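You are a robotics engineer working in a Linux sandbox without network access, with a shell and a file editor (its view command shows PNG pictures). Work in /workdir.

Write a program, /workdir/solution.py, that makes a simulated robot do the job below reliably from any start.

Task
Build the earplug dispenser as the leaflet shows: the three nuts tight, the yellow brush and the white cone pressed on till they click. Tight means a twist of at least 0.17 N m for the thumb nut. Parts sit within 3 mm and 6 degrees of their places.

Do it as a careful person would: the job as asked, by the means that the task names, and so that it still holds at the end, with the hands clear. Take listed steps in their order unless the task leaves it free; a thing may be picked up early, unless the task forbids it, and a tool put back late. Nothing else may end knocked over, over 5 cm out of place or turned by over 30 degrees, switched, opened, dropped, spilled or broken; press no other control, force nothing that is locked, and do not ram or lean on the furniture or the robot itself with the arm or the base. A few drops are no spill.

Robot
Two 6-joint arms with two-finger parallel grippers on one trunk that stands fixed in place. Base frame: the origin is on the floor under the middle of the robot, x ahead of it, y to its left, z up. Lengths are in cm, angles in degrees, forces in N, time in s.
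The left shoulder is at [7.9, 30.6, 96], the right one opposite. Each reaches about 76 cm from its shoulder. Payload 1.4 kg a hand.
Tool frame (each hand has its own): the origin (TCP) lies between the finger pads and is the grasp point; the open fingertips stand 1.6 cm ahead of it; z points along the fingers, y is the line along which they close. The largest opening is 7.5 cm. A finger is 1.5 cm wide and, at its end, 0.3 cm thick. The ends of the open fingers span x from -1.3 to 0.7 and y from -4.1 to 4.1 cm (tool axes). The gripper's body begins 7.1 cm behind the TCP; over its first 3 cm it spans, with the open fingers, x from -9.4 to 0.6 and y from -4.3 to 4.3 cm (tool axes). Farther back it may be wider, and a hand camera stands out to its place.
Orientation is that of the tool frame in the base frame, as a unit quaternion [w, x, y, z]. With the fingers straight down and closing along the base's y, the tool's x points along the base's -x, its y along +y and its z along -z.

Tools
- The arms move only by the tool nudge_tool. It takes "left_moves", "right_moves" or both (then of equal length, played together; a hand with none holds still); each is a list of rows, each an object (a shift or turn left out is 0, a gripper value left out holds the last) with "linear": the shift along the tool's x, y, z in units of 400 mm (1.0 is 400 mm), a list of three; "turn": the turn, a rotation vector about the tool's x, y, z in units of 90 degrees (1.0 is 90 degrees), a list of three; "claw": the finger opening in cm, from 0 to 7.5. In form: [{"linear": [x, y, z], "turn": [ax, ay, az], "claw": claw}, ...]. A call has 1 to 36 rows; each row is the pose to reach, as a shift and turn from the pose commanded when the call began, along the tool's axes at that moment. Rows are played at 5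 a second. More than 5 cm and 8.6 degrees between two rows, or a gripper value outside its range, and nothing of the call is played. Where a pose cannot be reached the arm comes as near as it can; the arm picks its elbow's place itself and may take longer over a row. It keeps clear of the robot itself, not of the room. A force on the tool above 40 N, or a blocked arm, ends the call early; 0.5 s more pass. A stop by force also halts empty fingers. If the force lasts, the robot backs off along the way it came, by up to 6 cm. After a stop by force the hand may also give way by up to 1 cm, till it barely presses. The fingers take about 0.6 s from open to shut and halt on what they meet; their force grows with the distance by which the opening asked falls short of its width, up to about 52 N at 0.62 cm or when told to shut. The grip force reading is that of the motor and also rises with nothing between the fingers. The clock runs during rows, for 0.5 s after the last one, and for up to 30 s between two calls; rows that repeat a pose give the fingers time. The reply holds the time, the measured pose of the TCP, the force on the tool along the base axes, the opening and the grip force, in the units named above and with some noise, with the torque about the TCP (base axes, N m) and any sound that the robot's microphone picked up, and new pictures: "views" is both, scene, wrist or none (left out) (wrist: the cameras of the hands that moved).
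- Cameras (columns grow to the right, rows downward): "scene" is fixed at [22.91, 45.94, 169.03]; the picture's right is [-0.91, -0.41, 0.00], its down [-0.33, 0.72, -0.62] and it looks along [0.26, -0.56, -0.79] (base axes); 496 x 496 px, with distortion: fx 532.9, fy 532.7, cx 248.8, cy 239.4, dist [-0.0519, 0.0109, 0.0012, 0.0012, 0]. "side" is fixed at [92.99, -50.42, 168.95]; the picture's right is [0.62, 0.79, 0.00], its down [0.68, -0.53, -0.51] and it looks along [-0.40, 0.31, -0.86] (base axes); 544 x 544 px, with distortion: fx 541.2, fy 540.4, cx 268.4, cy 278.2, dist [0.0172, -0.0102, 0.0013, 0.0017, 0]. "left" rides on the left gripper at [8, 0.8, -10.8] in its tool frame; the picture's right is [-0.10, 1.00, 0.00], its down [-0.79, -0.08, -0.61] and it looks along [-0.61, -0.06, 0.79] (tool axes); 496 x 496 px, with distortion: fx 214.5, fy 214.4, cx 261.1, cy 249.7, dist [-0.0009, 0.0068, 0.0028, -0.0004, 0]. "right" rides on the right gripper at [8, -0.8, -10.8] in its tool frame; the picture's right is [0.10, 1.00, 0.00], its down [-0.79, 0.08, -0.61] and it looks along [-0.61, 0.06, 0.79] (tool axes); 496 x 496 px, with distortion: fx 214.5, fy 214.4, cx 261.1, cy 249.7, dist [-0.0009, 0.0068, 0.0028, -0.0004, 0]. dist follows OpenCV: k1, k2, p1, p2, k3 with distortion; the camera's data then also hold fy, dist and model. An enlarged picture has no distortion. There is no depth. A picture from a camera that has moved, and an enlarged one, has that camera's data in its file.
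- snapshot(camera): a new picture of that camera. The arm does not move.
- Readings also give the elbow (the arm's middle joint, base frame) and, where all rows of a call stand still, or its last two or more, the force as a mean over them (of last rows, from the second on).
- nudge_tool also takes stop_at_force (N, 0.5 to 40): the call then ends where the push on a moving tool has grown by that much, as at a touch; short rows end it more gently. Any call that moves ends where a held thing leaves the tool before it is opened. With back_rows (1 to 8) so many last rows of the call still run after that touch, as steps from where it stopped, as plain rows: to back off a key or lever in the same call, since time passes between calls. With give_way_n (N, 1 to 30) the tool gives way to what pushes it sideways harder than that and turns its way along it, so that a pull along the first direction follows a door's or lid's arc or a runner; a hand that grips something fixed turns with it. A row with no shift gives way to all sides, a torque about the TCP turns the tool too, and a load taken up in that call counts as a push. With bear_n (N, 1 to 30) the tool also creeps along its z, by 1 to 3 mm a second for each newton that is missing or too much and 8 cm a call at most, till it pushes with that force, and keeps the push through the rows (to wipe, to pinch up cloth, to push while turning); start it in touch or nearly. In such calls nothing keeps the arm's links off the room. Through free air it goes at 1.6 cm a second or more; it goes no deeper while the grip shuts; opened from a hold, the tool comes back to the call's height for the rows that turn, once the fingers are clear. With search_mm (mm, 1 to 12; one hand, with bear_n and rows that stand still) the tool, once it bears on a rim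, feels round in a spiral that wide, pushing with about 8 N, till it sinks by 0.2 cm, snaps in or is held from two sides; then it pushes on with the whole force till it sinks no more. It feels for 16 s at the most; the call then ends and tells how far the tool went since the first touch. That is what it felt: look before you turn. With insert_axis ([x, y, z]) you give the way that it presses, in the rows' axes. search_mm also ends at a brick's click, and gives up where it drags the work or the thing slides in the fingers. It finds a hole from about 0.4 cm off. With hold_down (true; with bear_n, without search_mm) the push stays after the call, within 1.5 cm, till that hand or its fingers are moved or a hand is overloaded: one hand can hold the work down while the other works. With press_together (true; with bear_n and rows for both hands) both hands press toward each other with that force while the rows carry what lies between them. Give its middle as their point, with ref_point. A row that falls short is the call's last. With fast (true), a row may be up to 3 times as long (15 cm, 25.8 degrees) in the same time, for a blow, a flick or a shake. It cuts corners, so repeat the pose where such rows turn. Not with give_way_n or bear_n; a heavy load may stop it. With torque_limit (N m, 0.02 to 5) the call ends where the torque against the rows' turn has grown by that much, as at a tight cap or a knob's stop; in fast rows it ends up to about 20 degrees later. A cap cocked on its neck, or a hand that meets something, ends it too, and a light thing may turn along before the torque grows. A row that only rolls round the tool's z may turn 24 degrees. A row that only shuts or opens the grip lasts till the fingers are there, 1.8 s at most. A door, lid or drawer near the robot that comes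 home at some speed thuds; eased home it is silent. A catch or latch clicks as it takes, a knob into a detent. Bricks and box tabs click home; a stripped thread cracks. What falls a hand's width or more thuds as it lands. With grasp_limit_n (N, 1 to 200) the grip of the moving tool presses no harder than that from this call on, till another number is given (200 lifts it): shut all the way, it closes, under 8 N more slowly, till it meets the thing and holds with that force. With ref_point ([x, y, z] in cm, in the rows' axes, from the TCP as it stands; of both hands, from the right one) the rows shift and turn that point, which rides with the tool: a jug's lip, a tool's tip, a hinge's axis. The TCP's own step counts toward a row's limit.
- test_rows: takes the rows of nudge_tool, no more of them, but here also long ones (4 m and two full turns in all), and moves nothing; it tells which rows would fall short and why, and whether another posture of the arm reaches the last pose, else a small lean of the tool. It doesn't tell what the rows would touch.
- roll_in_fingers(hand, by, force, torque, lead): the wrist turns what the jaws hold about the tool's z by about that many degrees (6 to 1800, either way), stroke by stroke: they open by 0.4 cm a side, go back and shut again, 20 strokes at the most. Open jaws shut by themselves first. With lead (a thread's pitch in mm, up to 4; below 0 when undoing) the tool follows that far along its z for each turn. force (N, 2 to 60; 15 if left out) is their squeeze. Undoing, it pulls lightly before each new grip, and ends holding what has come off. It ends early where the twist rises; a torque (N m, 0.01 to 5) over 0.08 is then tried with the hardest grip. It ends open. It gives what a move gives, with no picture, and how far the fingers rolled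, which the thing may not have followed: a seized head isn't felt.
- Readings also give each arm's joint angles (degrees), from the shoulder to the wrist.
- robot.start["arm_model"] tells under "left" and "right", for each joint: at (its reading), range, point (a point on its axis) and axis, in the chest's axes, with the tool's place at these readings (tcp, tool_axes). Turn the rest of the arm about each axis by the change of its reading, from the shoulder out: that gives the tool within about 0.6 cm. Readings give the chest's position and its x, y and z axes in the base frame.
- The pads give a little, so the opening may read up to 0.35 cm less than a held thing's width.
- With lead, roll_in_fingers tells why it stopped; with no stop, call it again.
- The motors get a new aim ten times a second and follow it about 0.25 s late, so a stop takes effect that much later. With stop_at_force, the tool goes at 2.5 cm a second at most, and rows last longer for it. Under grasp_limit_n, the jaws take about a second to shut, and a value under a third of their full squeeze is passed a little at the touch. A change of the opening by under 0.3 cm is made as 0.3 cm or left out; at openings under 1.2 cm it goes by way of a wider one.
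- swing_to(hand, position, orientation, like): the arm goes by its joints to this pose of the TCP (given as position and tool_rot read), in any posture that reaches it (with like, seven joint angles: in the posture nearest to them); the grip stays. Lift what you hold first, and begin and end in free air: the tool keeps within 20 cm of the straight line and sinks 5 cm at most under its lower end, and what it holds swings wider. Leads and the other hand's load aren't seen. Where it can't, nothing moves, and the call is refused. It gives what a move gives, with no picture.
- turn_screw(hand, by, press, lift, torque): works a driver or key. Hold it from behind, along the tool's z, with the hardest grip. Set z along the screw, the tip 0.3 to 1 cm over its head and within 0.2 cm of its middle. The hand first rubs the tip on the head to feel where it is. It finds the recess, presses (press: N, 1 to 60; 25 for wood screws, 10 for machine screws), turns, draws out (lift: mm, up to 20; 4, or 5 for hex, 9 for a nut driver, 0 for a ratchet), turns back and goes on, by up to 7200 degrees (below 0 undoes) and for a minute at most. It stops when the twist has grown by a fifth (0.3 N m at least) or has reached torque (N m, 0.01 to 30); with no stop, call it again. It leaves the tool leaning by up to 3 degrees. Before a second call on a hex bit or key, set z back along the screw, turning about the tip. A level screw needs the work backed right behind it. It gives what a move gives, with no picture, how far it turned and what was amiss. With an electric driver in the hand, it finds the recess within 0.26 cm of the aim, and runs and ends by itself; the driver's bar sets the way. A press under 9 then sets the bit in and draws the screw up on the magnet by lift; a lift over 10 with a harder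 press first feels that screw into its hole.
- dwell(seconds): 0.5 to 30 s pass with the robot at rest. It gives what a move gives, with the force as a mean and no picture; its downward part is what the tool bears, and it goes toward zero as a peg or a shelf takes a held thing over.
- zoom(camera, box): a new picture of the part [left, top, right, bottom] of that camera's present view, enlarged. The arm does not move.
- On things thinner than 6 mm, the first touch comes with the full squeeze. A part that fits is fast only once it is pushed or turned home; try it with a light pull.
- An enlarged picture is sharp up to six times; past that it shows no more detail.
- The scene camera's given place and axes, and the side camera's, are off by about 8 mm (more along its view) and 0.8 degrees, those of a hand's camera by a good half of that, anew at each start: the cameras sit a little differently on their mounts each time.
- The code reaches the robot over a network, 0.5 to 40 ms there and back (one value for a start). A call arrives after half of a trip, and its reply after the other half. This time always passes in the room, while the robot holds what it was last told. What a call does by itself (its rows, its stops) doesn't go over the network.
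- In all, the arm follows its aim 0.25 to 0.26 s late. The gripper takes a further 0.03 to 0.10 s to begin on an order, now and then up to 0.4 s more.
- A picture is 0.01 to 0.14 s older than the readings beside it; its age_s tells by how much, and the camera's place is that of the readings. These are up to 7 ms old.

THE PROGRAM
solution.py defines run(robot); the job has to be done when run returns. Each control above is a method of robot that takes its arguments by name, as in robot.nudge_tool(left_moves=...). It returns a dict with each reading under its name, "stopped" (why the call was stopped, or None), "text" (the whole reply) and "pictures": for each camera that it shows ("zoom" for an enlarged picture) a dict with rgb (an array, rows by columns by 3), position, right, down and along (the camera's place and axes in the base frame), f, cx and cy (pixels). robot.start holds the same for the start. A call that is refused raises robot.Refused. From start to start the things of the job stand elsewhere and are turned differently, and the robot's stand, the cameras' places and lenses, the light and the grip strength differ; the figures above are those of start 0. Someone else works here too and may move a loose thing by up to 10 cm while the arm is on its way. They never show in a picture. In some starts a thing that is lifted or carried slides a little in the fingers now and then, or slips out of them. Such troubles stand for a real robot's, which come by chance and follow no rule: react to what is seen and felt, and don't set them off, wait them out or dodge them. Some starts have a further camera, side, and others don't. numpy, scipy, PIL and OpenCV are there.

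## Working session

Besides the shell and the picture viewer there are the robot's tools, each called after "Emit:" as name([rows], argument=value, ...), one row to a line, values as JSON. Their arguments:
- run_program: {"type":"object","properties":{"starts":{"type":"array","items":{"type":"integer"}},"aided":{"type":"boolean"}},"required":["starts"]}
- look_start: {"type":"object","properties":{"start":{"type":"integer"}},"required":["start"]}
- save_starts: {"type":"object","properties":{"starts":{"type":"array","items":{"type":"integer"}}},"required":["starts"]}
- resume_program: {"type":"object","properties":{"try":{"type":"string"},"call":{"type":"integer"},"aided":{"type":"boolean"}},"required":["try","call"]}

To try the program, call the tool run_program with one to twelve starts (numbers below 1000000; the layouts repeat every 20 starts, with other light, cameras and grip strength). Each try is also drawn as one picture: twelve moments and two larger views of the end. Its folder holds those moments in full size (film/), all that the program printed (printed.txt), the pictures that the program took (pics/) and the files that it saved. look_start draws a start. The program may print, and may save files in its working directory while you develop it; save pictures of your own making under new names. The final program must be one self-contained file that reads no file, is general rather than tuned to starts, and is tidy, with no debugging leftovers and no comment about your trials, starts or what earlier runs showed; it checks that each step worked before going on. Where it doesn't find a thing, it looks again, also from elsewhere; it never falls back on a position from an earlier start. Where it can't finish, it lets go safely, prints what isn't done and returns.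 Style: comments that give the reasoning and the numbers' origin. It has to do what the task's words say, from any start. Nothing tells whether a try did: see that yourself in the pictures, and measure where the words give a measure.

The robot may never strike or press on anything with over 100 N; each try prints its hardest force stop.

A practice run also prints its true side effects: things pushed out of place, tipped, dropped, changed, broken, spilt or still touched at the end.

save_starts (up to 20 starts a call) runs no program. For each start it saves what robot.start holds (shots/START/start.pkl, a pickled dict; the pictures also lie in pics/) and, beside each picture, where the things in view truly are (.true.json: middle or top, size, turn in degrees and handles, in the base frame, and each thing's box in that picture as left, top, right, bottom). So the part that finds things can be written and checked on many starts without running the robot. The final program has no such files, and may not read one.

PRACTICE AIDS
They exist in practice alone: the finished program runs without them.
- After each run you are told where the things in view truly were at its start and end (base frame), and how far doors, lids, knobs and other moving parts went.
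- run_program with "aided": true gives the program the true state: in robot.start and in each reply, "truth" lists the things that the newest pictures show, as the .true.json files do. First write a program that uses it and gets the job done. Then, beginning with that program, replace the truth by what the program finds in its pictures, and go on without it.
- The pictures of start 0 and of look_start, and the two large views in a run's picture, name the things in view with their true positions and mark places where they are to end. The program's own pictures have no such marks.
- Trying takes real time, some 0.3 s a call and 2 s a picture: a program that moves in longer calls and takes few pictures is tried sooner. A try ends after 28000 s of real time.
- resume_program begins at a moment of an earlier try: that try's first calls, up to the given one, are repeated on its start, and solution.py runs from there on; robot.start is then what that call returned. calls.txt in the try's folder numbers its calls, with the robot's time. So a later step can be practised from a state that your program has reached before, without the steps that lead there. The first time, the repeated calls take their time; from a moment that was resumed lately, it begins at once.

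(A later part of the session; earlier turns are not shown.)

```bash
cd /workdir && cat src/d_arm.py
```

```text
# ---------------------------------------------------------------- the arms
# Lengths are those of robot.start["arm_model"]. Poses are reckoned from the shoulder: the
# first joint's axis at the height of the second.

SHOULDERS = {"left": np.array([6.0, 30.0, 96.0]), "right": np.array([6.0, -30.0, 96.0])}
LINKS = [((0, 0, 0), 2), ((2, 0, 0), 1), ((0, 0, 26.4), 1), ((24.5, 0, 6), 1), ((7.4, 0, 0), 2), ((0, 0, 0), 0)]
FLANGE = pose((16.63, 0, -4.4), [[0, 0, 1], [0, 1, 0], [-1, 0, 0]])
UPPER_ARM, FOREARM = 26.4, np.hypot(24.5, 6)
STRETCH = 51.0  # shoulder to wrist with the elbow still bent by 18 degrees
LOW, HIGH = np.array([-140, -80, -70, -84, -85, -115]), np.array([140, 110, 80, 84, 85, 115])
STIFFNESS = np.radians([80, 80, 80, 10, 10, 10])  # N m for each degree that a joint trails its aim
LANDING = np.array([0.1, 0.25, 0.45, 0.3, 0.13, 0.12])  # degrees by which a joint that moves misses its goal


def chain(q):
    """The tool's pose, and a point on each joint's axis and that axis."""
    T, points, axes = np.eye(4), [], []
    for (offset, axis), a in zip(LINKS, q):
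        T = T @ pose(offset, rot(np.eye(3)[axis] * a))
        points.append(T[:3, 3])
        axes.append(T[:3, axis])
    return T @ FLANGE, np.array(points), np.array(axes)


def forward(q):
    return chain(q)[0]


def inverse(T):
    """Joint angles for one tool pose or many, and by how many cm each lies out of reach."""
    R = T[..., :3, :3]
    x, y, z = np.moveaxis(T[..., :3, 3] - 16.63 * R[..., 2] - 4.4 * R[..., 0], -1, 0)
    q1 = np.arctan2(y, x)
    c, s = np.cos(q1)[..., None], np.sin(q1)[..., None]
    ahead, across = c * R[..., 0, :] + s * R[..., 1, :], c * R[..., 1, :] - s * R[..., 0, :]
    pitch = np.arctan2(-R[..., 2, 2], ahead[..., 2])
    q5, q6 = np.arcsin(across[..., 2].clip(-1, 1)), np.arctan2(across[..., 0], across[..., 1])
    u, v = np.hypot(x, y) - 2 - 7.4 * np.cos(pitch), z + 7.4 * np.sin(pitch)
    span = np.hypot(u, v).clip(5, STRETCH)
    upper = np.arctan2(v, u) + np.arccos((UPPER_ARM ** 2 + span ** 2 - FOREARM ** 2) / (2 * UPPER_ARM * span))
    fore = np.arctan2(v, u) - np.arccos((FOREARM ** 2 + span ** 2 - UPPER_ARM ** 2) / (2 * FOREARM * span))
    q2 = np.pi / 2 - upper
    q3 = np.arctan2(6, 24.5) - fore - q2
    return np.degrees(np.stack([q1, q2, q3, pitch - q2 - q3, q5, q6], -1)), np.hypot(u, v) - STRETCH


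def weight_torques(q):
    """N m at each joint from the arm's own weight, with rough masses (kg) for its links."""
    _, p, axes = chain(q)
    masses = [(1, 1.5, (p[1] + p[2]) / 2), (2, 1.0, (p[2] + p[3]) / 2), (3, 0.85, p[4]), (5, 0.7, p[4] + 8 * axes[5])]
    return sum((np.arange(6) <= link) * (np.cross(at - p, -0.0981 * mass * UP) * axes).sum(1)
               for link, mass, at in masses)


def friction(q):
    """Degrees by which each joint trails its aim as it slides. Measured; it grows with the load."""
    return (0.6, 0.65, 1.07, 1.0, 1.03, 0.82) + np.abs(weight_torques(q)) * (0, 0.125, 0, 0.3, 0, 0)


def droop(q):
    """Degrees by which each joint hangs under its aim besides."""
    return weight_torques(q) * (0, 0.028, 0.025, 0.18, 0, 0)


def attitude(azimuth, tilt, roll=0.0):
    """The tool's axes with the fingers tilted from straight down toward an azimuth."""
    return rot(UP * azimuth) @ rot((0, 180 - tilt, 0)) @ rot(UP * roll)


def camera_seat(side):
    """A hand camera's nominal pose in the tool frame."""
    y = 0.8 if side == "left" else -0.8
    along = unit((-0.6093, -0.075 * y, 0.7907))
    right = unit(np.cross(along, UP))
    return pose((8, y, -10.8), np.c_[right, np.cross(along, right), along])


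# One finger, as fitted to the hand cameras' pictures: its cross-sections from the tip to the root.
FINGER = [[(0.5, 0, 1.6), (-0.61, 0, 1.6), (0.44, 0.305, 1.6), (0.487, 0, 0.175), (-1.92, 0, 0.175)],
          [(0.477, 0.068, -0.865), (-2.875, 0.068, -0.865), (0.436, 0.687, -0.865)],
          [(0.436, 0.347, -5.29), (-6.935, 0.347, -5.29), (0.436, 2.5, -5.29)]]
PALM = Shape(box((-9.4, 0.8), (-7, 7), (-10, -5.3), 5), box((-9, 0), (-4.5, 4.5), (-24, -10), 5))
PAD = np.array([-0.1, 0, 0.9])  # the middle of the pads' flat ends


def fingers(opening):
    return Shape(*[Hull((np.array(a + b) + (0, opening / 2, 0)) * (1, side, 1), step=0.15)
                   for side in (-1, 1) for a, b in zip(FINGER, FINGER[1:])])


# What the readings don't tell about an arm, learnt from its camera by a Kalman filter: the
# shoulder's pose, each joint's zero, the camera's seat, each joint's sag for a N m, half its
# play, and a remainder that only holds near the present posture.
STAND, ZERO, SEAT, SAG, PLAY, LOCAL = [slice(k, k + 6) for k in range(0, 36, 6)]
LOCAL_SPREAD = np.array([0.08, 0.06, 0.08, 0.12, 0.12, 0.12])
FIRST_GUESS = np.r_[np.zeros(18), 0, 0.07, 0.07, 0, 0, 0, 0.25, 0, 0, 0, 0.1, 0.1, np.zeros(6)]
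FIRST_SPREAD = np.r_[2.5, 2.5, 1, 0.5, 0.5, 2, 1, 1, 1, 2.5, 2.5, 2.5, [0.4] * 3, [0.3] * 3,
                     0, 0.05, 0.05, 0.3, 0.3, 0, 0.12, 0, 0, 0.05, 0.1, 0.1, LOCAL_SPREAD]


class Arm:
    """One arm. Its motors are at q, by the readings; its links are at self.angles."""

    def __init__(self, robot, side, floor):
        self.robot, self.side = robot, side
        self.guess = floor @ pose(SHOULDERS[side])
        self.state, self.spread = FIRST_GUESS.copy(), np.diag(FIRST_SPREAD ** 2)
        self.q = self.aim = self.motor_angles(robot.start)
        self.flank = np.zeros(6)  # -1 to 1: on which side of its play each joint lies
        self.camera_seat = camera_seat(side)
        self.lens = robot.start["pictures"][side]
        self.held = None  # the part in the fingers
        self.grip = self.taken = None  # its pose in the tool frame: now, and when it was taken
        self.read(robot.start)
        self.synchronise()

    def motor_angles(self, reply):
        """The joint readings are rounded to 0.1 degree; the tool's and the elbow's places refine them."""
        q = np.array(reply[self.side + "_joint angles"])[[0, 1, 3, 4, 5, 6]] - (0, 0, 90, 0, 90, 0)
        q *= (1, 1, 1, 1, -1, 1) if self.side == "right" else (-1, 1, 1, 1, 1, -1)
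        T, points, axes = chain(q)
        rows, misses = [np.eye(6) / 0.035], [np.zeros(6)]
        for name, point, joints, noise in (("_position", T[:3, 3], 6, 0.012), ("_elbow", points[2], 2, 0.02)):
            rows.append(np.radians(np.cross(axes, point - points)).T * (np.arange(6) < joints) / noise)
            misses.append((reply[self.side + name] - SHOULDERS[self.side] - point) / noise)
        return q + np.linalg.lstsq(np.vstack(rows), np.concatenate(misses), rcond=None)[0]

    def read(self, reply, way=()):
        q = self.motor_angles(reply)
        for step in np.diff([self.q, *way, q], axis=0):
            self.flank = np.clip(self.flank + step / np.maximum(self.state[PLAY], 0.08), -1, 1)
        keep = np.ones(36)
        keep[LOCAL] = np.exp(-norm(q - self.q) / 40 - 0.15 * np.minimum(np.abs(q - self.q), 1))
        self.state, self.spread = self.state * keep, self.spread * np.outer(keep, keep)
        self.spread[LOCAL, LOCAL] += np.diag(LOCAL_SPREAD ** 2 * (1 - keep[LOCAL] ** 2))
        self.q, self.reply, self.opening = q, reply, reply[self.side + "_gripper_width"]
        if self.held:
            self.held.T = self.hand @ self.grip

    def synchronise(self):
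        """Make the commanded pose a known one again: swing_to sets it exactly."""
        T = forward(self.q)
        x, y, z, w = Rotation.from_matrix(T[:3, :3]).as_quat()
        self.aim = self.q
        self.read(self.robot.swing_to(hand=self.side, position=(T[:3, 3] + SHOULDERS[self.side]).tolist(),
                                      orientation=[w, x, y, z], like=self.reply[self.side + "_joint angles"]))

    def error(self, q):
        """Link angles less motor angles, in the middle of the play."""
        return self.state[ZERO] + self.state[LOCAL] + self.state[SAG] * weight_torques(q)

    @property
    def shoulder(self):
        return moved(self.guess, *self.state[STAND].reshape(2, 3))

    @property
    def seat(self):
        return moved(self.camera_seat, *self.state[SEAT].reshape(2, 3))

    @property
    def angles(self):
        return self.q + self.error(self.q) - self.state[PLAY] * self.flank

    @property
    def hand(self):
        return self.shoulder @ forward(self.angles)

    def solve(self, hand):
        return inverse(inv(self.shoulder) @ hand)

    def rates(self, angles, point=None):
        """The hand's shift (at a point; the TCP if none) and turn for a degree of each joint."""
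        T, points, axes = chain(angles)
        shoulder = self.shoulder
        point = apply(shoulder, T[:3, 3]) if point is None else point
        axes = axes @ shoulder[:3, :3].T
        return np.r_[np.radians(np.cross(axes, point - apply(shoulder, points))).T, axes.T]

    def camera_rates(self):
        """How the camera's pose depends on the filter's state."""
        hand = self.hand
        eye = apply(hand, self.seat[:3, 3])
        joints, stand = self.rates(self.angles, eye), np.eye(6)
        stand[:3, 3:] = np.radians(np.cross(np.eye(3), eye - self.shoulder[:3, 3])).T
        return np.hstack([stand, joints, np.kron(np.eye(2), hand[:3, :3]), joints * weight_torques(self.q),
                          -joints * self.flank, joints])

    def learn(self, rates, free):
        """Take over what a fit found about a pose whose prior came from this filter."""
        gain = self.spread @ rates.T @ free.stiffness
        self.state = self.state + gain @ difference(free.T, free.start)
        self.spread = self.spread - gain @ (inv(free.stiffness) - free.spread) @ gain.T

    def camera(self):
        hand = self.hand
        return Camera(hand @ self.seat, [Body("fingers", fingers(self.opening), hand), Body("palm", PALM, hand)])

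    def picture(self, camera, left, top, size):
        box = [float(left), float(top), float(left + size), float(top + size)]
        return View(self.robot.zoom(camera=self.side, box=box)["pictures"]["zoom"], camera)

    def close_up(self, camera, points):
        """The most enlarged picture that shows all these points."""
        local, full = apply(inv(camera.T), points), len(self.lens["rgb"])
        pixels = (self.lens["cx"], self.lens["cy"]) + self.lens["f"] * local[:, :2] / local[:, 2:].clip(1)
        low, high = pixels.min(0).clip(0, full), pixels.max(0).clip(0, full)
        size = np.clip((high - low).max() + 24, full / 6, full)
        return self.picture(camera, *((low + high - size) / 2).clip(0, full - size), size)

    def send(self, aims, claws=None, way=(), **options):
        """Play joint aims as rows, one each, with more between them where a row would be too long."""
        rows, last = [], self.aim
        for aim, claw in zip(aims, np.broadcast_to(claws, len(aims))):
            step = difference(forward(aim), forward(last))
            count = int(max(norm(step[:3]) / 4.8, norm(step[3:]) / 8.3)) + 1
            rows += [(last + (aim - last) * (k + 1) / count, claw) for k in range(count)]
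            last = aim
        for some in np.array_split(np.arange(len(rows)), (len(rows) + 35) // 36):
            back, moves = inv(forward(self.aim)), []
            for k in some:
                self.aim, claw = rows[k]
                T = back @ forward(self.aim)
                moves.append({"linear": (T[:3, 3] / 40).tolist(), "turn": (rotvec(T[:3, :3]) / 90).tolist()})
                if claw is not None:
                    moves[-1]["claw"] = float(claw)
            reply = self.robot.nudge_tool(**{self.side + "_moves": moves}, **options)
            if reply["stopped"] or "out of reach" in reply["text"]:
                self.read(reply)
                self.synchronise()
                return reply
        self.read(reply, way)
        return reply

    def effort(self, angles, force, torque=(0, 0, 0)):
        """By how many degrees the aims must lead for the pads to exert this force (N) and torque (N m)."""
        rates = self.rates(angles, apply(self.shoulder @ forward(angles), PAD))
        return (np.degrees(force @ rates[:3]) / 100 + torque @ rates[3:]) / STIFFNESS

    def rest(self, q):
        """The aim at which motors at q bear just the weight of the arm and of what it holds."""
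        return q - droop(q) + self.effort(q, UP * (self.held.kind.weight if self.held else 0))

    def lead(self, path):
        """For links that are to pass these angles: the motors' angles, and aims that lead them by their friction."""
        way, aims, last, flank, motor, idle = [], [], self.angles, self.flank, self.q, np.inf
        for angles in path:
            sense = np.sign(angles - last) * (np.abs(angles - last) > 0.01)
            flank, idle = np.where(sense, sense, flank), np.where(sense, 0, idle + 1)
            motor = np.where(sense, angles - self.error(angles - self.state[ZERO]) + self.state[PLAY] * flank, motor)
            way.append(motor)
            aims.append(self.rest(motor) + friction(motor) * flank * (idle < 3))  # it arrives two rows late
            last = np.where(sense, angles, last)
        return way, aims

    def follow(self, path, claw=None):
        """Take the links through these angles, one set a row, and leave the motors at rest."""
        way, aims = self.lead(path)
        return self.send(aims + [aims[-1]] * 2 + [self.rest(way[-1])], claw, way[:-4])

    def line(self, hand, speed=1.5, claw=None):
        """Move the hand straight to this pose."""
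        step = difference(hand, self.hand)
        shares = np.linspace(0, 1, int(norm(step[:3])) + 2)
        path = self.solve(np.array([moved(self.hand, s * step[:3], s * step[3:]) for s in shares]))[0]
        return self.follow(paced(path.clip(LOW, HIGH), speed), claw)

    def settle(self, goal, point, weights, tries=10):
        """Trim the hand toward a goal till the weighted miss, at a point of the tool frame, is under 1.

        A joint that is left alone stays put, so each trim moves only those that help more than they scatter."""
        for left in range(tries, -1, -1):
            at = apply(self.hand, point)
            miss = weights @ np.r_[apply(goal, point) - at, difference(goal, self.hand)[3:]]
            if norm(miss) < 1 + 0.08 * (tries - left) or not left:
                note("settle", tries - left, norm(miss))
                return norm(miss)
            rates, trims = weights @ self.rates(self.angles, at), []
            for joints in list(product((0, 1), repeat=6))[1:]:
                J = rates * joints
                step = np.linalg.solve(J.T @ J + 0.02 * np.eye(6), J.T @ miss)
                trims.append((norm(miss - J @ step) ** 2 + 0.4 * norm(J * LANDING) ** 2, step))
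            self.follow([self.angles + min(trims, key=lambda trim: trim[0])[1]])

    def claw(self, opening, rows=3, **options):
        return self.send([self.aim] * rows, opening, **options)


def paced(path, speed=3.5, gentle=0.3):
    """Sets of joint angles along a path, a row apart: up to speed cm a row, gently at both ends."""
    path = np.array(path)
    steps = [difference(forward(b), forward(a)) for a, b in zip(path, path[1:])]
    marks = np.cumsum([0] + [max(norm(s[:3]), norm(s[3:]) / 2, 1e-6) for s in steps])
    half, step = [0.0], gentle
    while half[-1] < marks[-1] / 2:
        half.append(half[-1] + step)
        step = min(step * 1.8, speed)
    half = np.array(half) * marks[-1] / 2 / half[-1]
    stops = np.r_[half[1:], marks[-1] - half[-2::-1]]
    return np.stack([np.interp(stops, marks, column) for column in path.T], 1)
```

```bash
cd /workdir && sed -n 70,92p src/b_parts.py; cat src/e_find.py src/f_room.py
```

```text
CUP = Kind("cup", Shape(Lathe([(0, 0), (2.01, 0), (2.4, 2.58), (2.25, 2.58), (1.89, 0.23), (0, 0.23)], step=0.2)),
           ORANGE, (0, 82, 180), (4.8, 0, [2.2]), [(*OUTLET, BASE_TOP)], 0.3, squeeze=15)
LONG = Kind("long sleeve", bush(0.355, 0.8, 4.5), ANY, (0, 90), (1.6, 0, [3.6, 2.9, 2.25, 4.2]),
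            on_rods(BASE_TOP), ROD_TOP - BASE_TOP, fall=2.5, flips=True, weight=0.2)
AXLE = Kind("axle plate", Shape(slab(PLATE, (0, 0.5), ROD_HOLES + [(*OUTLET, 1.0)], 24),
                                Lathe([(0, 0.5), (0.59, 0.5), (0.59, 3.77), (0.46, 3.9), (0, 3.9)])),
            PALE, (0,), (1.2, 0, [2.9]), [(0, 0, 5.3)], ROD_TOP - 5.3, fall=0.5, spins=360, keyed=True, weight=0.7)
SHORT = Kind("short sleeve", bush(0.355, 0.8, 3.0), DARK, (0, 90), (1.6, 0, [2.2, 1.5, 2.75]),
             on_rods(5.8), ROD_TOP - 5.8, fall=1.5, flips=True)
RING = Kind("glide ring", bush(0.66, 1.3, 0.6), DARK, (0,), (2.6, 0, [0.45, 0.7]), [(0, 0, 5.8)], 3.4, AXLE,
            fall=1.5, flips=True)
WHEEL = Kind("wheel", Shape(slab([(0, 0, 5.15)], (0, 2.2), [(*2.7 * heading(a)[:2], 0.84) for a in (0, 90, 180, 270)], 40),
                            Lathe([(0, 2.2), (1.095, 2.2), (1.095, 4.66), (0.95, 4.8), (0, 4.8)])),
             ORANGE, (0,), (2.2, 0, [3.8]), [(0, 0, 6.4)], 2.8, AXLE, fall=0.5, spins=90, keyed=True, weight=1.0)
COLLAR = Kind("collar plate",
              Shape(slab(PLATE, (0, 0.5), ROD_HOLES + [(0, 0, 1.21), (1.29, 2.37, 0.84), (*BRUSH_HOLE, 0.45)], 24),
                    Lathe([(4.08, 0.5), (4.39, 0.5), (4.39, 1.7), (4.2, 1.7), (4.08, 1.58)], step=0.3)),
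              TEAL, (0,), (0.42, 4.18, [1.6, 1.25]), [(0, 0, 8.8)], 2.3, fall=0.5, spins=360, keyed=True, weight=0.7)
NUT = Kind("thumb nut", Shape(Lathe([(0.325, 0.08), (0.41, 0), (0.74, 0), (0.74, 0.55), (1.2, 0.55), (1.2, 1.57), (0.325, 1.57)],
                                     step=0.1)),
           YELLOW, (0, 50, 90, 180), (2.4, 0, [1.3, 1.15, 1.6]), on_rods(NUT_SEAT + THREAD), ROD_TOP - NUT_SEAT - THREAD,
           weight=0.3)


# ---------------------------------------------------------------- finding the board

def find_board(views, bodies, height):
    """The world frame, as the robot's base frame has it, from the colours of the board and its big parts."""
    xs, ys = np.arange(*BOARD_X, 0.5) + 0.25, np.arange(*BOARD_Y, 0.5) + 0.25
    cells = np.stack(np.meshgrid(xs, ys, 0.3), -1)[:, :, 0]
    plan = np.zeros(cells.shape, np.float32) + COLOURS["board"]
    for body in bodies:
        if body.name in COLOURS:
            plan[body.distance(cells.reshape(-1, 3)).reshape(cells.shape[:2]) < 0.15] = COLOURS[body.name]

    def features(rgb):
        r, g, b = np.log(cv2.GaussianBlur(rgb.astype(np.float32), (0, 0), 2) + 10).transpose(2, 0, 1)
        return np.dstack([g / 2, r - g, g - b])

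    plane = np.stack(np.meshgrid(np.arange(5, 100, 0.5), np.arange(-85, 85, 0.5), height), -1)[:, :, 0]
    found = []
    for yaw in range(-15, 16, 3):
        turned = pose(R=rot(UP * yaw))
        scores = sum(maximum_filter(cv2.matchTemplate(features(sample(v.rgb, v.project(apply(turned, plane))[0])),
                                                      features(plan), cv2.TM_CCOEFF_NORMED), 3).clip(0) ** 2 for v in views)
        row, column = np.unravel_index(scores.argmax(), scores.shape)
        found.append((scores.max(), turned @ pose(plane[row, column] - (xs[0], ys[0], 0))))
    return max(found, key=lambda pair: pair[0])


# ---------------------------------------------------------------- finding loose parts
# Very many poses are scored at once against all views: by edges where the part would have
# them, and by its colour. The best are shaken, scored again and at last fitted.

_heights = np.linspace(-1, 1, 160)
SIGHTS = np.array([heading(137.508 * k) * np.sqrt(1 - z * z) + UP * z for k, z in enumerate(_heights)], np.float32)
SEARCHED_X, SEARCHED_Y = (-24.5, 17), (-54, 54)


@lru_cache(None)
def templates(kind):
    """About the part's middle: points and tangents of its edges as seen along each of SIGHTS; points inside it.

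    Half of the points run the way most edges do and half across, so that a pair of lines can't pass for a part."""
    rng, count, edges = np.random.default_rng(0), 24 if kind.size < 3 else 48, []
    for sight in SIGHTS:
        rows = seen_edges(kind.middle + 40 * sight, Part(kind, np.eye(4)))
        runs = unit(np.cross(rows[:, 1], sight))
        along = np.abs(runs @ np.linalg.eigh(runs.T @ runs)[1][:, -1]) > 0.75
        edges.append(np.concatenate([half[np.linspace(0, len(half) - 1, count).astype(int)]
                                     for half in (rows[along], rows[~along])]))
    edges = np.array(edges)
    inner = rng.uniform(kind.shape.points.min(0), kind.shape.points.max(0), (2000, 3))
    inner = inner[kind.shape.distance(inner) < -0.07][:12]
    return [a.astype(np.float32) for a in (edges[:, :, 0] - kind.middle, edges[:, :, 1], inner - kind.middle)]


def tints(view):
    """Brightness, redness and yellowness of each pixel, as logarithms against the board's wood."""
    r, g, b = np.log(cv2.resize(view.rgb, None, fx=0.5, fy=0.5, interpolation=cv2.INTER_AREA) + np.float32(6)).transpose(2, 0, 1)
    tint = np.dstack([g, r - g, g - b])
    wood = np.array([(x, y, 0) for x in (-18.5, -16, -13.5, -11.5, 9.5) for y in range(-36, 37, 2)], float)
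    pixels = view.project(wood)[0]
    u, v = (pixels[view.inside(pixels)] / 2).astype(int).T
    return tint - np.median(tint[v, u], 0) if len(u) > 10 else None


def lookup(image, pixels, *layer):
    return image[(*layer, pixels[..., 1].astype(int).clip(0, image.shape[-2] - 1),
                  pixels[..., 0].astype(int).clip(0, image.shape[-1] - 1))]


class Hunt:
    """The search for one kind of part in some views."""

    def __init__(self, kind, views, known):
        self.kind, self.views, self.known = kind, views, known
        self.colour, self.open = {}, {}
        for view in views:
            tint = tints(view)
            beyond = np.maximum(kind.colour[:, 0] - tint, tint - kind.colour[:, 1]).clip(0) / (0.25, 0.08, 0.15)
            self.colour[view] = np.exp(-(beyond ** 2).sum(2))
            self.open[view] = np.zeros(view.size[::-1] // 8, np.uint8)
            self.open[view][2:-2, 2:-2] = 1
            for body in view.camera.blockers:
                for solid in body.shape.solids:
                    pixels, depth = view.project(apply(body.T, solid.table[:, 0]))
                    if (depth > 1).any():
                        cv2.fillConvexPoly(self.open[view], cv2.convexHull((pixels[depth > 1] / 8).astype(np.int32)), 0)

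    def resting(self, places, rotations):
        """The places, raised or lowered till the part touches the ground."""
        corners = (self.kind.corners - self.kind.middle) @ rotations.transpose(0, 2, 1)
        return np.c_[places[:, :2], (ground(corners + places[:, None]) - corners[..., 2]).max(1)]

    def score(self, places, rotations, slack):
        """From 0 to 1: how well edges, which may be off by slack cm, and colour bear each pose out."""
        points, tangents, inner = templates(self.kind)
        sums = np.zeros((4, len(places)))
        for view in self.views:
            pixels, depth = view.project(places)
            seen = np.flatnonzero(lookup(self.open[view], pixels / 8))
            back = inv(view.camera.T)
            f, centre = np.float32(view.f), (view.centre + 0.5).astype(np.float32)
            shrink = int(np.clip(round(slack * view.f / 35), 2, 12))
            maps = view.smoothed(shrink)
            for some in np.array_split(seen, len(seen) // 2000 + 1):
                p = apply(back, places[some]).astype(np.float32)[:, None]
                R = (back[:3, :3] @ rotations[some]).astype(np.float32)
                sight = ((p @ R)[:, 0] @ SIGHTS.T).argmin(1)
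                R = np.ascontiguousarray(R.transpose(0, 2, 1))
                X, t, Y = points[sight] @ R + p, tangents[sight] @ R, inner @ R + p
                X = X[..., :2] / X[..., 2:]
                run = t[..., :2] - X * t[..., 2:]
                bins = (np.arctan2(run[..., 0], -run[..., 1]) * np.float32(8 / np.pi) + np.float32(8.5)).astype(int) & 7
                weight = 35 / norm(p[:, 0], axis=1)
                found = lookup(maps, (centre + f * X) / shrink, bins)
                sums[:2, some] += weight * found.reshape(-1, 2, points.shape[1] // 2).mean(2).T
                sums[2, some] += weight * lookup(self.colour[view], (centre + f * Y[..., :2] / Y[..., 2:]) / 2).mean(1)
                sums[3, some] += weight
        along, across, colour = sums[:3] / (sums[3] + 0.25)
        return 2 * along * across / (along + across + 1e-9) * np.minimum(0.3 + 1.2 * colour, 1)

    def guesses(self, step):
        """Poses in which the part could lie, wherever the views show edges and its colour."""
        kind = self.kind
        cells = np.stack(np.meshgrid(np.arange(*SEARCHED_X, step), np.arange(*SEARCHED_Y, step), 0), -1).reshape(-1, 3)
        spins = np.arange(0, kind.spins if kind.keyed else 1, 8)
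        leans = [t for t in (12, 30, 70) if t < 20 or kind.size < 2]
        for tilt in (*kind.rests, *leans):
            count = max(1, int(2 * np.pi * kind.size * np.sin(np.radians(tilt)) / (1.6 * step)))
            rotations = np.array([rot(tilt * heading(360 * k / count)) @ rot(UP * spin) for k in range(count) for spin in spins])
            spots = cells
            if tilt in leans:  # it can only lean on the board's edge
                spots = cells[within(cells, BOARD_X, BOARD_Y, kind.size) & ~within(cells, BOARD_X, BOARD_Y)]
            low = ((kind.corners - kind.middle) @ rotations[0].T)[:, 2].min()
            spots = spots + UP * (ground(spots) - low)[:, None]
            sums = np.zeros((3, len(spots)))
            for view in self.views:
                pixels = view.project(spots)[0]
                busy = cv2.blur(view.response(4).max(0), (int(kind.size * view.f / 60) | 1,) * 2)
                colour = cv2.blur(self.colour[view], (int(kind.radius * view.f / 60) | 1,) * 2)
                sums += lookup(self.open[view], pixels / 8) * np.array(
                    [lookup(busy, pixels / 4) > 0.03, lookup(colour, pixels / 2), np.ones(len(spots))])
            spots = spots[(sums[0] > 0.6 * sums[2]) & (sums[1] > 0.3 * sums[2])]
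            for body in self.known:
                spots = spots[body.distance(spots) > (0.25 if body.name != "pegs" else -1)]
            rotations = np.tile(rotations, (len(spots), 1, 1))
            yield self.resting(np.repeat(spots, count * len(spins), 0), rotations), rotations

    def best(self, count):
        """So many of the likeliest poses, with their scores."""
        kind, rng, seeds = self.kind, np.random.default_rng(0), []
        step = 0.2 + 0.07 * kind.size
        for places, rotations in self.guesses(step):
            scores = self.score(places, rotations, 0.7 * step)
            for _ in range(min(count + 3, len(scores))):
                k = scores.argmax()
                seeds.append((places[k], rotations[k]))
                scores[norm(places - places[k], axis=1) < 0.8 * kind.radius] = 0
        if not seeds:
            return []
        places, rotations = map(np.array, zip(*seeds))
        for shake in (0.8, 0.6, 0.45, 0.3, 0.2, 0.15):
            noise = rng.normal(size=(len(seeds), 150, 6)) * shake * step * (np.arange(150) > 0)[:, None]
            noise = noise.reshape(-1, 6)
            rotations = Rotation.from_rotvec(noise[:, 3:] / kind.size).as_matrix() @ np.repeat(rotations, 150, 0)
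            places = np.repeat(places, 150, 0) + 0.7 * noise[:, :3]
            floor = self.resting(places, rotations)[:, 2]
            places[:, 2] = places[:, 2].clip(floor - 0.3, floor + 1)
            scores = self.score(places, rotations, max(0.7 * shake * step, 0.08)).reshape(-1, 150)
            keep = scores.argmax(1) + 150 * np.arange(len(seeds))
            places, rotations = places[keep], rotations[keep]
        return [(s, Part(kind, pose(p - R @ kind.middle, R))) for s, p, R in zip(scores.max(1), places, rotations)]


def overlap(a, b):
    return b.distance(apply(a.T, templates(a.kind)[2] + a.kind.middle)).min() < 0 or norm(a.middle - b.middle) < 1.3


def find_parts(kinds, views, known):
    """The likeliest parts of these kinds (a kind is listed once for each that is wanted)."""
    offers = [offer for kind in dict.fromkeys(kinds) for offer in Hunt(kind, views, known).best(kinds.count(kind))]
    found = []
    for score, part in sorted(offers, key=lambda offer: -offer[0]):
        if not any(overlap(part, other) or overlap(other, part) for _, other in found):
            found.append((score, part))
    return found


# ---------------------------------------------------------------- room for the hand
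# Everything stands on the table and is reached from above, so a map of heights tells all:
# a hand that is above it is free, and so is its way straight up.

CELL = 0.125
CORNER = np.array([-32.0, -64.0])
MARGINS = (0.13, 0.38, 1.0)  # kept sideways: the fingers keep one, the rest of the hand the next
CRUISE = 9.0  # long moves pass over the tallest loose part, wherever someone may have put it


@lru_cache(None)
def bare_heights():
    cells = np.stack(np.meshgrid(np.arange(512), np.arange(1024), indexing="ij"), -1) * CELL + CORNER
    x, y = cells[..., 0], cells[..., 1]
    heights = np.where(x < -25.5, -12, ground(cells))
    # Behind the board leans the leaflet; beside it lie other people's things.
    behind = np.where(np.abs(y) < 26, 16.0, 21.0)
    return np.maximum(heights, np.where(x > behind, (3 * (x - behind)).clip(0, 30), -12)).astype(np.float32)


@lru_cache(None)
def skin(shape):
    """Points all over a shape, nowhere farther apart than the smaller margin."""
    points = [shape.points]
    for solid in shape.solids:
        low, high = solid.table[:, 0].min(0), solid.table[:, 0].max(0)
        grid = np.stack(np.meshgrid(*[np.linspace(a, b, int((b - a) / 0.16) + 2) for a, b in zip(low, high)]), -1)
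        grid = grid.reshape(-1, 3)
        points.append(grid[np.abs(solid.distance(grid) + 0.1) < 0.12])
    return np.concatenate(points)


@lru_cache(None)
def finger_points(closed, opened):
    """Points along the edges of the room that the fingers sweep between two openings."""
    # At each z: the x of the slanted edge, and how far the inner and the outer face stand back.
    table = np.array([(-6.6, -9.3, 0.35, 2.5), (-5.3, -9.3, 0.35, 2.5), (-4, -6, 0.27, 2.0), (-0.87, -2.9, 0.07, 0.7),
                      (0.18, -1.95, 0, 0.53), (1.6, -0.65, 0, 0.32)])
    levels = np.r_[np.arange(1.6, -1, -0.4), np.arange(-1.4, -6.7, -0.65)]
    back, inner, outer = [np.interp(levels, table[:, 0], column) for column in table.T[1:]]
    inner, outer = inner + closed / 2, outer + opened / 2
    return np.concatenate([np.c_[0.52 + a * (back - 0.52), side * (inner + b * (outer - inner)), levels] for side in (-1, 1)
                           for a, b in ((0, 0), (0, 0.5), (0, 1), (0.5, 1), (1, 1), (1, 0.5), (1, 0))])


# The rail, the motors' barrel, the block on it, the camera's bar and the camera.
BODY_POINTS = np.array(
    [*product(np.linspace(-9.4, 0.6, 7), np.linspace(-4.3, 4.3, 6), [-7.1]),
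     *product((-9.4, 0.6), np.linspace(-4.3, 4.3, 6), [-9.0]),
     *[3.1 * heading(a) + (-4.4, 0, z) for a in range(0, 360, 45) for z in np.arange(-10.5, -21, -2)],
     *product([-9.2], (-1.2, 1.2), (-10.5, -12)),
     *product(np.arange(0, 8, 1.5), [0], [-11.7]),
     *[(x, y, z) for y in (-1.8, -0.6, 0.6, 1.8) for x, z in ((7.2, -11.3), (8.85, -10.1), (10.35, -12.2))]])


class Relief:
    """The heights of all that stands on the table, spread sideways by each of the margins."""

    def __init__(self, bodies):
        heights = bare_heights().copy()
        for body in bodies:
            if body.shape is not BOARD:
                points = apply(body.T, skin(body.shape))
                np.maximum.at(heights, self.cells(points), points[:, 2])
        self.maps = [cv2.dilate(heights, cv2.getStructuringElement(cv2.MORPH_ELLIPSE, (int(2 * margin / CELL) + 1,) * 2))
                     for margin in MARGINS]

    @staticmethod
    def cells(points):
        return tuple(((points[..., k] - np.float32(CORNER[k])) / CELL + 0.5).astype(np.int32).clip(0, size - 1)
                     for k, size in enumerate((512, 1024)))

    def depth(self, frames, points, margin=2):
        """By how much each of the frames must rise for these points of it to be free."""
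        depths = []
        for some in np.array_split(frames.astype(np.float32), len(frames) // 1000 + 1):
            placed = (some[:, :3, :3] @ points.T.astype(np.float32) + some[:, :3, 3:]).transpose(0, 2, 1)
            depths.append((self.maps[margin][self.cells(placed)] - placed[..., 2]).max(1))
        return np.concatenate(depths)

    def fits(self, hands, width, gap, margin):
        """Which of the hands have room to open by a gap: 1.5 mm under the fingers, 4 mm under the rest."""
        return ((self.depth(hands, finger_points(width, width + gap), margin) < -0.15)
                & (self.depth(hands, BODY_POINTS, margin + 1) < -0.4))

    def route(self, arm, goal, opening):
        """Joint angles from where the arm is to a goal: straight up, over all that is in the way, and down."""
        ends = difference(forward(goal), forward(arm.angles))
        count = int(norm(ends[:3]) + norm(goal - arm.angles) / 5) + 3
        hands = arm.shoulder @ np.array([forward(q) for q in np.linspace(arm.angles, goal, count)])
        points = [finger_points(*sorted((round(arm.opening, 1), round(opening, 1)))), BODY_POINTS]
        if arm.held:
            points.append(apply(arm.grip, arm.held.shape.points))
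        points = np.concatenate(points)
        rise = self.depth(hands, points) + 1.5
        if norm(ends[:2]) > 6 or norm(ends[3:]) > 20:
            rise = np.maximum(rise, CRUISE - (hands[:, 2, :3] @ points.T).min(1) - hands[:, 2, 3])
        apart = np.abs(np.subtract.outer(np.arange(count), np.arange(count)))
        rise = (rise - 0.6 * (apart - 1).clip(0)).max(1).clip(0)
        way = ([moved(hands[0], UP * h) for h in np.arange(0, rise[0], 1.5)]
               + [moved(hand, UP * h) for hand, h in zip(hands, rise)]
               + [moved(hands[-1], UP * h) for h in np.arange(0, rise[-1], 1.5)[::-1]])
        return arm.solve(np.array(way))[0].clip(LOW, HIGH)
```

```bash
cd /workdir && cat src/g_plan.py src/h_look.py
```

```text
# ---------------------------------------------------------------- planning grasps
# The jaws always close across a part's axis. A grasp has to suit both the place where the part
# lies and the place where it goes; where none does, the part is set down on the board between
# two grasps, which also hands it from one arm to the other. Costs are plain numbers: about 1
# for something that is a little awkward.

REGRASP = 4.0
CONTACTS = [(PAD, 0.0), (np.array([0.15, 0, 1.25]), 0.6), (np.array([-0.3, 0, 1.25]), 0.6)]
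ROOMS = [(1.6, 1, 0.0), (0.8, 1, 0.5), (0.4, 0, 2.5)]  # how much wider than a part the jaws open, margin, cost
SPUN = np.array([pose(R=rot(UP * spin)) for spin in range(0, 360, 5)])


@lru_cache(None)
def grasps(kind):
    """Poses of the tool in a part's frame, and the cost of each."""
    points, found = np.r_[finger_points(kind.width + 0.6, kind.width + 0.7), BODY_POINTS], []
    tilts = np.arange(-30, 83, 4) if kind.keyed else np.arange(-180, 180, 4)
    across = pose(R=rot(UP * 90))  # the only way to take the card
    spins = SPUN[:kind.spins // 5] if kind.keyed and kind is not CARD else [across]
    # A wall is taken where it crosses the fingers, which is farther back the flatter they lie.
    contacts = CONTACTS + [(np.array([0.15, 0, z]), 0.6) for z in (0.5, 0.0) if kind is TUBE]
    for tilt, (contact, cost), height, offset in product(tilts, contacts, kind.heights, {kind.offset, -kind.offset}):
        R = attitude(0, tilt)
        grasp = pose((0, offset, height) - R @ contact, R)
        if kind.shape.distance(apply(across @ grasp, points)).min() > 0.08:
            found += [(spin @ grasp, cost + 0.3 * kind.heights.index(height)) for spin in spins]
    return tuple(map(np.array, zip(*found)))


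def aliases(kind, T):
    """The poses in which a part stands as it does at T."""
    same = SPUN[::kind.spins // 5] if kind.keyed else SPUN
    if kind.flips:
        same = np.r_[same, same @ pose(UP * kind.height, rot((180, 0, 0)))]
    return T @ same


def raised(T, height):
    return pose(UP * height) @ T


def strain(arm, hands):
    """The cost of reaching each hand: a stretched arm lands less exactly, and joints need some play left."""
    q, beyond = arm.solve(hands)
    left = np.minimum(q - LOW, HIGH - q).min(-1)
    cost = (((beyond + 7) / 5).clip(0) ** 2 + ((15 - left) / 12).clip(0) ** 2
            + (q[..., 4] / 75) ** 2 + (q[..., 5] / 150) ** 2)
    return np.where((beyond < -0.2) & (left > 2), cost, np.inf)


def hold_costs(arm, kind, options, relief, lift):
    """For each grasp and each of these poses: the cost of holding a part there and of lifting it."""
    hands = options @ grasps(kind)[0][:, None]
    cost = np.full(hands.shape[:2], np.inf)
    some = hands[..., 2, 2] < 0.1
    cost[some] = strain(arm, hands[some])
    some = np.isfinite(cost)
    cost[some] += np.where(relief.depth(hands[some], BODY_POINTS[-12:], 1) < 0, 0, np.inf)  # the camera rules out most
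    some = np.isfinite(cost)
    hands = hands[some]
    cramped = np.full(len(hands), np.inf)
    for gap, margin, price in ROOMS:
        rest = np.isinf(cramped)
        cramped[rest] = np.where(relief.fits(hands[rest], kind.width, gap, margin), price, np.inf)
    cost[some] = (np.maximum(cost[some], strain(arm, raised(hands, lift))) + cramped
                  + 0.6 * (2 + relief.depth(hands, BODY_POINTS)).clip(0, 2))
    return cost


def holds(arm, kind, options, relief, lift=4.0, extra=0.0):
    """For each grasp: the least cost of holding a part at one of these poses, and that pose."""
    cost = hold_costs(arm, kind, options, relief, lift) + extra
    return cost.min(1), options[cost.argmin(1)]


def resting_places(kind, relief, count):
    """Poses on free parts of the board in which a part can be set down."""
    clear = kind.size + 0.6
    cells = np.array([(x, y, 0.0) for x in range(-18, 10) for y in range(-36, 37)])
    cells = cells[within(cells, BOARD_X, BOARD_Y, -clear)]
    disc = np.array([r * heading(a) for r in np.linspace(0, clear, 6) for a in range(0, 360, 15)])
    cells = cells[relief.depth(poses(cells, np.eye(3)), disc) < 0.05]
    return spaced(cells, count) if len(cells) else []


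def picks(arm, part, relief):
    """As holds, where a part lies. A small one may be taken with sloping jaws, which right it as they close."""
    kind, options = part.kind, aliases(part.kind, part.T)
    cost, starts = holds(arm, kind, options, relief)
    if cost.min() > 2 and kind.size < 2.6 and not kind.keyed:
        for slope in (-7, 7, -14, 14, -21, 21):
            lean = pose(UP * kind.heights[0], rot((0, slope, 0))) @ pose(-UP * kind.heights[0])
            other, leaning = holds(arm, kind, options @ lean, relief, extra=(slope / 9) ** 2)
            better = other < cost
            cost[better], starts[better] = other[better], leaning[better]
    return cost, starts


class Leg:
    """One carry: an arm takes a part with the grasp that is best for the pick and for what lies ahead."""

    def __init__(self, arm, part, pick, ahead):
        self.arm, self.part, self.ahead = arm, part, ahead
        k = (pick[0] + ahead[0]).argmin()
        self.cost, self.grasp = pick[0][k] + ahead[0][k], grasps(part.kind)[0][k]
        self.start, self.goal, self.last = pick[1][k], ahead[1][k].copy(), ahead[2][k]


def plan(bench, parts, place):
    """The first leg of the cheapest way to bring one of these like parts to its place on the base."""
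    kind, relief, place = parts[0].kind, bench.relief(), bench.base.T @ pose(place)
    tools, base = grasps(kind)
    goals = np.concatenate([aliases(kind, raised(place, h)) for h in np.unique(np.linspace(0, kind.fall, 4))])
    # For each arm and grasp: the cost of all that is still to do, where the leg ends and whether it is the last.
    ahead = {}
    for arm in bench.arms:
        cost, ends = holds(arm, kind, goals, relief, kind.entry + 1.5, 0.4 * ((goals @ (*kind.middle, 1))[:, 2]
                                                                             - apply(place, kind.middle)[2]))
        if kind in (BRUSH, CONE):  # the steeper the fingers, the less a hard push bends the wrist
            cost += 3 * (1 + tools[:, 2, 2])
        ahead[arm] = (2 * cost + base, ends, np.ones(len(base), bool))
    ways = [(arm, part, picks(arm, part, room)) for part in parts for room in [bench.relief(part)] for arm in bench.arms]
    stops = []
    for regrasps in range(4):
        best = min((Leg(arm, part, pick, ahead[arm]) for arm, part, pick in ways), key=lambda leg: leg.cost)
        least = min(rest.min() for rest, _, _ in ahead.values()) + min(pick[0].min() for _, _, pick in ways)
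        if best.cost <= least + REGRASP * (2 * regrasps + 1) or regrasps == 3:
            return best
        if regrasps < 2:  # upright places first; lying ones only where those don't help
            room = bench.relief(best.part if len(parts) == 1 else None)
            for tilt in kind.rests[1:] if regrasps else [0]:
                yaws = range(0, 180 if kind.flips else 360, 30) if tilt else range(0, kind.spins if kind.keyed else 1, 45)
                for spot, yaw in product(resting_places(kind, room, 12 if tilt or kind.keyed else 20), yaws):
                    R = rot(UP * yaw) @ rot((0, tilt, 0))
                    T = pose(spot - UP * (kind.corners @ R[2]).min(), R)
                    stops.append({arm: holds(arm, kind, aliases(kind, T), room) for arm in bench.arms})
        values = [REGRASP + min((stop[arm][0] + ahead[arm][0]).min() for arm in bench.arms) for stop in stops]
        for (stop, value), arm in product(zip(stops, values), bench.arms):
            rest, ends, last = ahead[arm]
            total = stop[arm][0] + base + value
            better = total < rest
            rest[better], ends[better], last[better] = total[better], stop[arm][1][better], False


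def widest_sweep(arm, T, relief):
    """The worth and the hands of the longest easy stroke that turns a nut at T clockwise."""
    tools, base = grasps(NUT)
    options = (T @ SPUN)[::-1]
    costs, hands = hold_costs(arm, NUT, options, relief, 1.5), options @ tools[:, None]
    some = np.isfinite(costs)
    costs[some] += np.where((relief.depth(hands[some], BODY_POINTS) > -0.8) | (strain(arm, hands[some]) > 2), np.inf, 0)
    # The fingertips cover the nut's head and no more, which keeps them off the collar beside it.
    costs[np.abs(tools[:, 2] @ (0.5, 0, 1.6, 1) - 0.75) > 0.12] = np.inf
    costs = np.tile(costs, 2)
    best = (-np.inf, None)
    for tool, price, row in zip(tools, base, costs):
        for run in np.split(np.arange(len(row)), np.flatnonzero(np.diff(row < 4)) + 1):
            worth = (1 - row[run] / 6).sum() * (1 - price / 3)
            if worth > best[0]:
                best = (worth, options[run[1:-1] % len(options)] @ tool)
    return best


# ---------------------------------------------------------------- the bench: what is where

PARKED = {"left": np.array([30.0, -15, 15, 75, 0, 0]), "right": np.array([-30.0, -15, 15, 75, 0, 0])}
SURVEY = {"right": [((-10, 10), -15), ((-11, -12), 15), ((-11, -34), -10)], "left": [((-10, 12), 15), ((-11, 34), -5)]}


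class Trouble(Exception):
    """A step did not go as it should."""


class Bench:
    """The two arms and all that is known to stand on the table."""

    def __init__(self, robot):
        self.robot = robot
        self.fixed = [Body(name, shape, np.eye(4)) for name, shape in (("board", BOARD), ("holders", HOLDERS), ("pegs", PEGS))]
        self.base = Body("base", BASE, np.eye(4))
        self.loose, self.built = [], [self.base]
        self.laid = [Part(kind, pose(place)) for kind, place in LAID.items()]
        views = []
        for name in ("scene", "side"):
            if name in robot.start["pictures"]:
                size = len(robot.start["pictures"][name]["rgb"])
                picture = robot.zoom(camera=name, box=[0, 0, size, size])["pictures"]["zoom"]
                views.append(View(picture, Camera(camera_pose(picture))))
        likeness, world = find_board(views, self.bodies + self.laid, 75.1)
        self.arms = [Arm(robot, side, inv(world)) for side in ("right", "left")]

    @property
    def bodies(self):
        return self.fixed + self.built + self.loose

    def relief(self, without=None):
        return Relief([body for body in self.bodies if body is not without])

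    def travel(self, arm, goal, opening=None):
        """Take an arm to a hand's pose or to joint angles, with the other arm out of its way."""
        for other in self.arms:
            if other is not arm and np.shape(goal) == (4, 4) and norm(other.angles - PARKED[other.side]) > 12:
                self.travel(other, PARKED[other.side])
        if np.shape(goal) == (4, 4):
            goal = arm.solve(goal)[0].clip(LOW, HIGH)
        path = self.relief(arm.held).route(arm, goal, arm.opening if opening is None else opening)
        rows = paced(path, 3.0 if arm.held else 4.0)
        way, aims = arm.lead(rows)
        aims += [aims[-1]] * 2 + [arm.rest(way[-1])]
        # The fingers keep their opening till they have risen clear of what they stood beside.
        claws = [opening if k >= min(6, len(rows) // 2) else None for k in range(len(aims))]
        return arm.send(aims, claws, way[:-4])

    def viewpoint(self, arm, target, distance, steep, skew, lead):
        """The hand's pose from which its camera sees a target, lead degrees off the picture's middle, clear of the fingers."""
        x, y, _ = target - arm.shoulder[:3, 3]
        azimuth = np.degrees(np.arctan2(y, x)) + skew
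        R = attitude(azimuth, steep + lead - 37.6)
        return pose(target - distance * attitude(azimuth, steep)[:, 2] - R @ arm.seat[:3, 3], R)

    def seat_camera(self, arm):
        """Learn how the camera sits on its hand from its view of the fingers, against the bright table."""
        target = np.array([-13, -22 if arm.side == "right" else 22, 0])
        self.travel(arm, self.viewpoint(arm, target, 28, 22, 0, 0), 7)
        views = []
        for opening in (7, 4, 0.8):
            arm.claw(opening)
            blockers = [Body("fingers", fingers(arm.opening), np.eye(4)), Body("palm", PALM, np.eye(4))]
            views.append(arm.picture(Camera(arm.seat, blockers), 120, 170, 280))
        free = Free([view.camera for view in views], arm.spread[SEAT, SEAT])
        locate([(view, view.camera.blockers[0]) for view in views], free, [], 0.6)
        arm.learn(np.eye(36)[SEAT], free)

    def look(self, arm, spots=(), tiles=(), marks=None, drift=0.0):
        """Take a whole picture and enlarged ones, and learn from the landmarks in them where the camera is.

        The base lies loose on the board. With drift (cm) it may have slid, and takes its share of what the fit finds."""
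        camera, rates = arm.camera(), arm.camera_rates()
        marks = self.built if drift else marks or self.fixed + self.built
        others = list(dict.fromkeys(self.bodies + marks))
        slides = drift * np.eye(6)[:, [0, 1, 5]] * (1, 1, 7)
        sways = -slides
        sways[:3, 2] = np.radians(np.cross(sways[3:, 2], camera.T[:3, 3] - self.base.T[:3, 3]))
        free = Free([camera, *camera.blockers] + [arm.held] * bool(arm.held),
                    rates @ arm.spread @ rates.T + sways @ sways.T + doubt(0.01, 0.02))
        views = [arm.picture(camera, 0, 0, 496)]
        first = locate(list(product(views, marks)), free, others, 0.55, tries=2)
        views += [arm.close_up(camera, points) for points in spots] + [arm.picture(camera, *tile) for tile in tiles]
        share = fit(list(product(views, marks)), free, others, (6, 4, 2, 2))
        note("look", arm.side, first, share, free.surprise, difference(free.T, free.start), views=views, bodies=others)
        self.sure = free.surprise < 6 and share > 0.3
        if self.sure:
            arm.learn(rates, free)
            Free(self.built, np.eye(6)).move(slides @ sways.T @ free.stiffness @ difference(free.T, free.start))
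        free.move(difference(arm.hand @ arm.seat, free.T))
        return views
```

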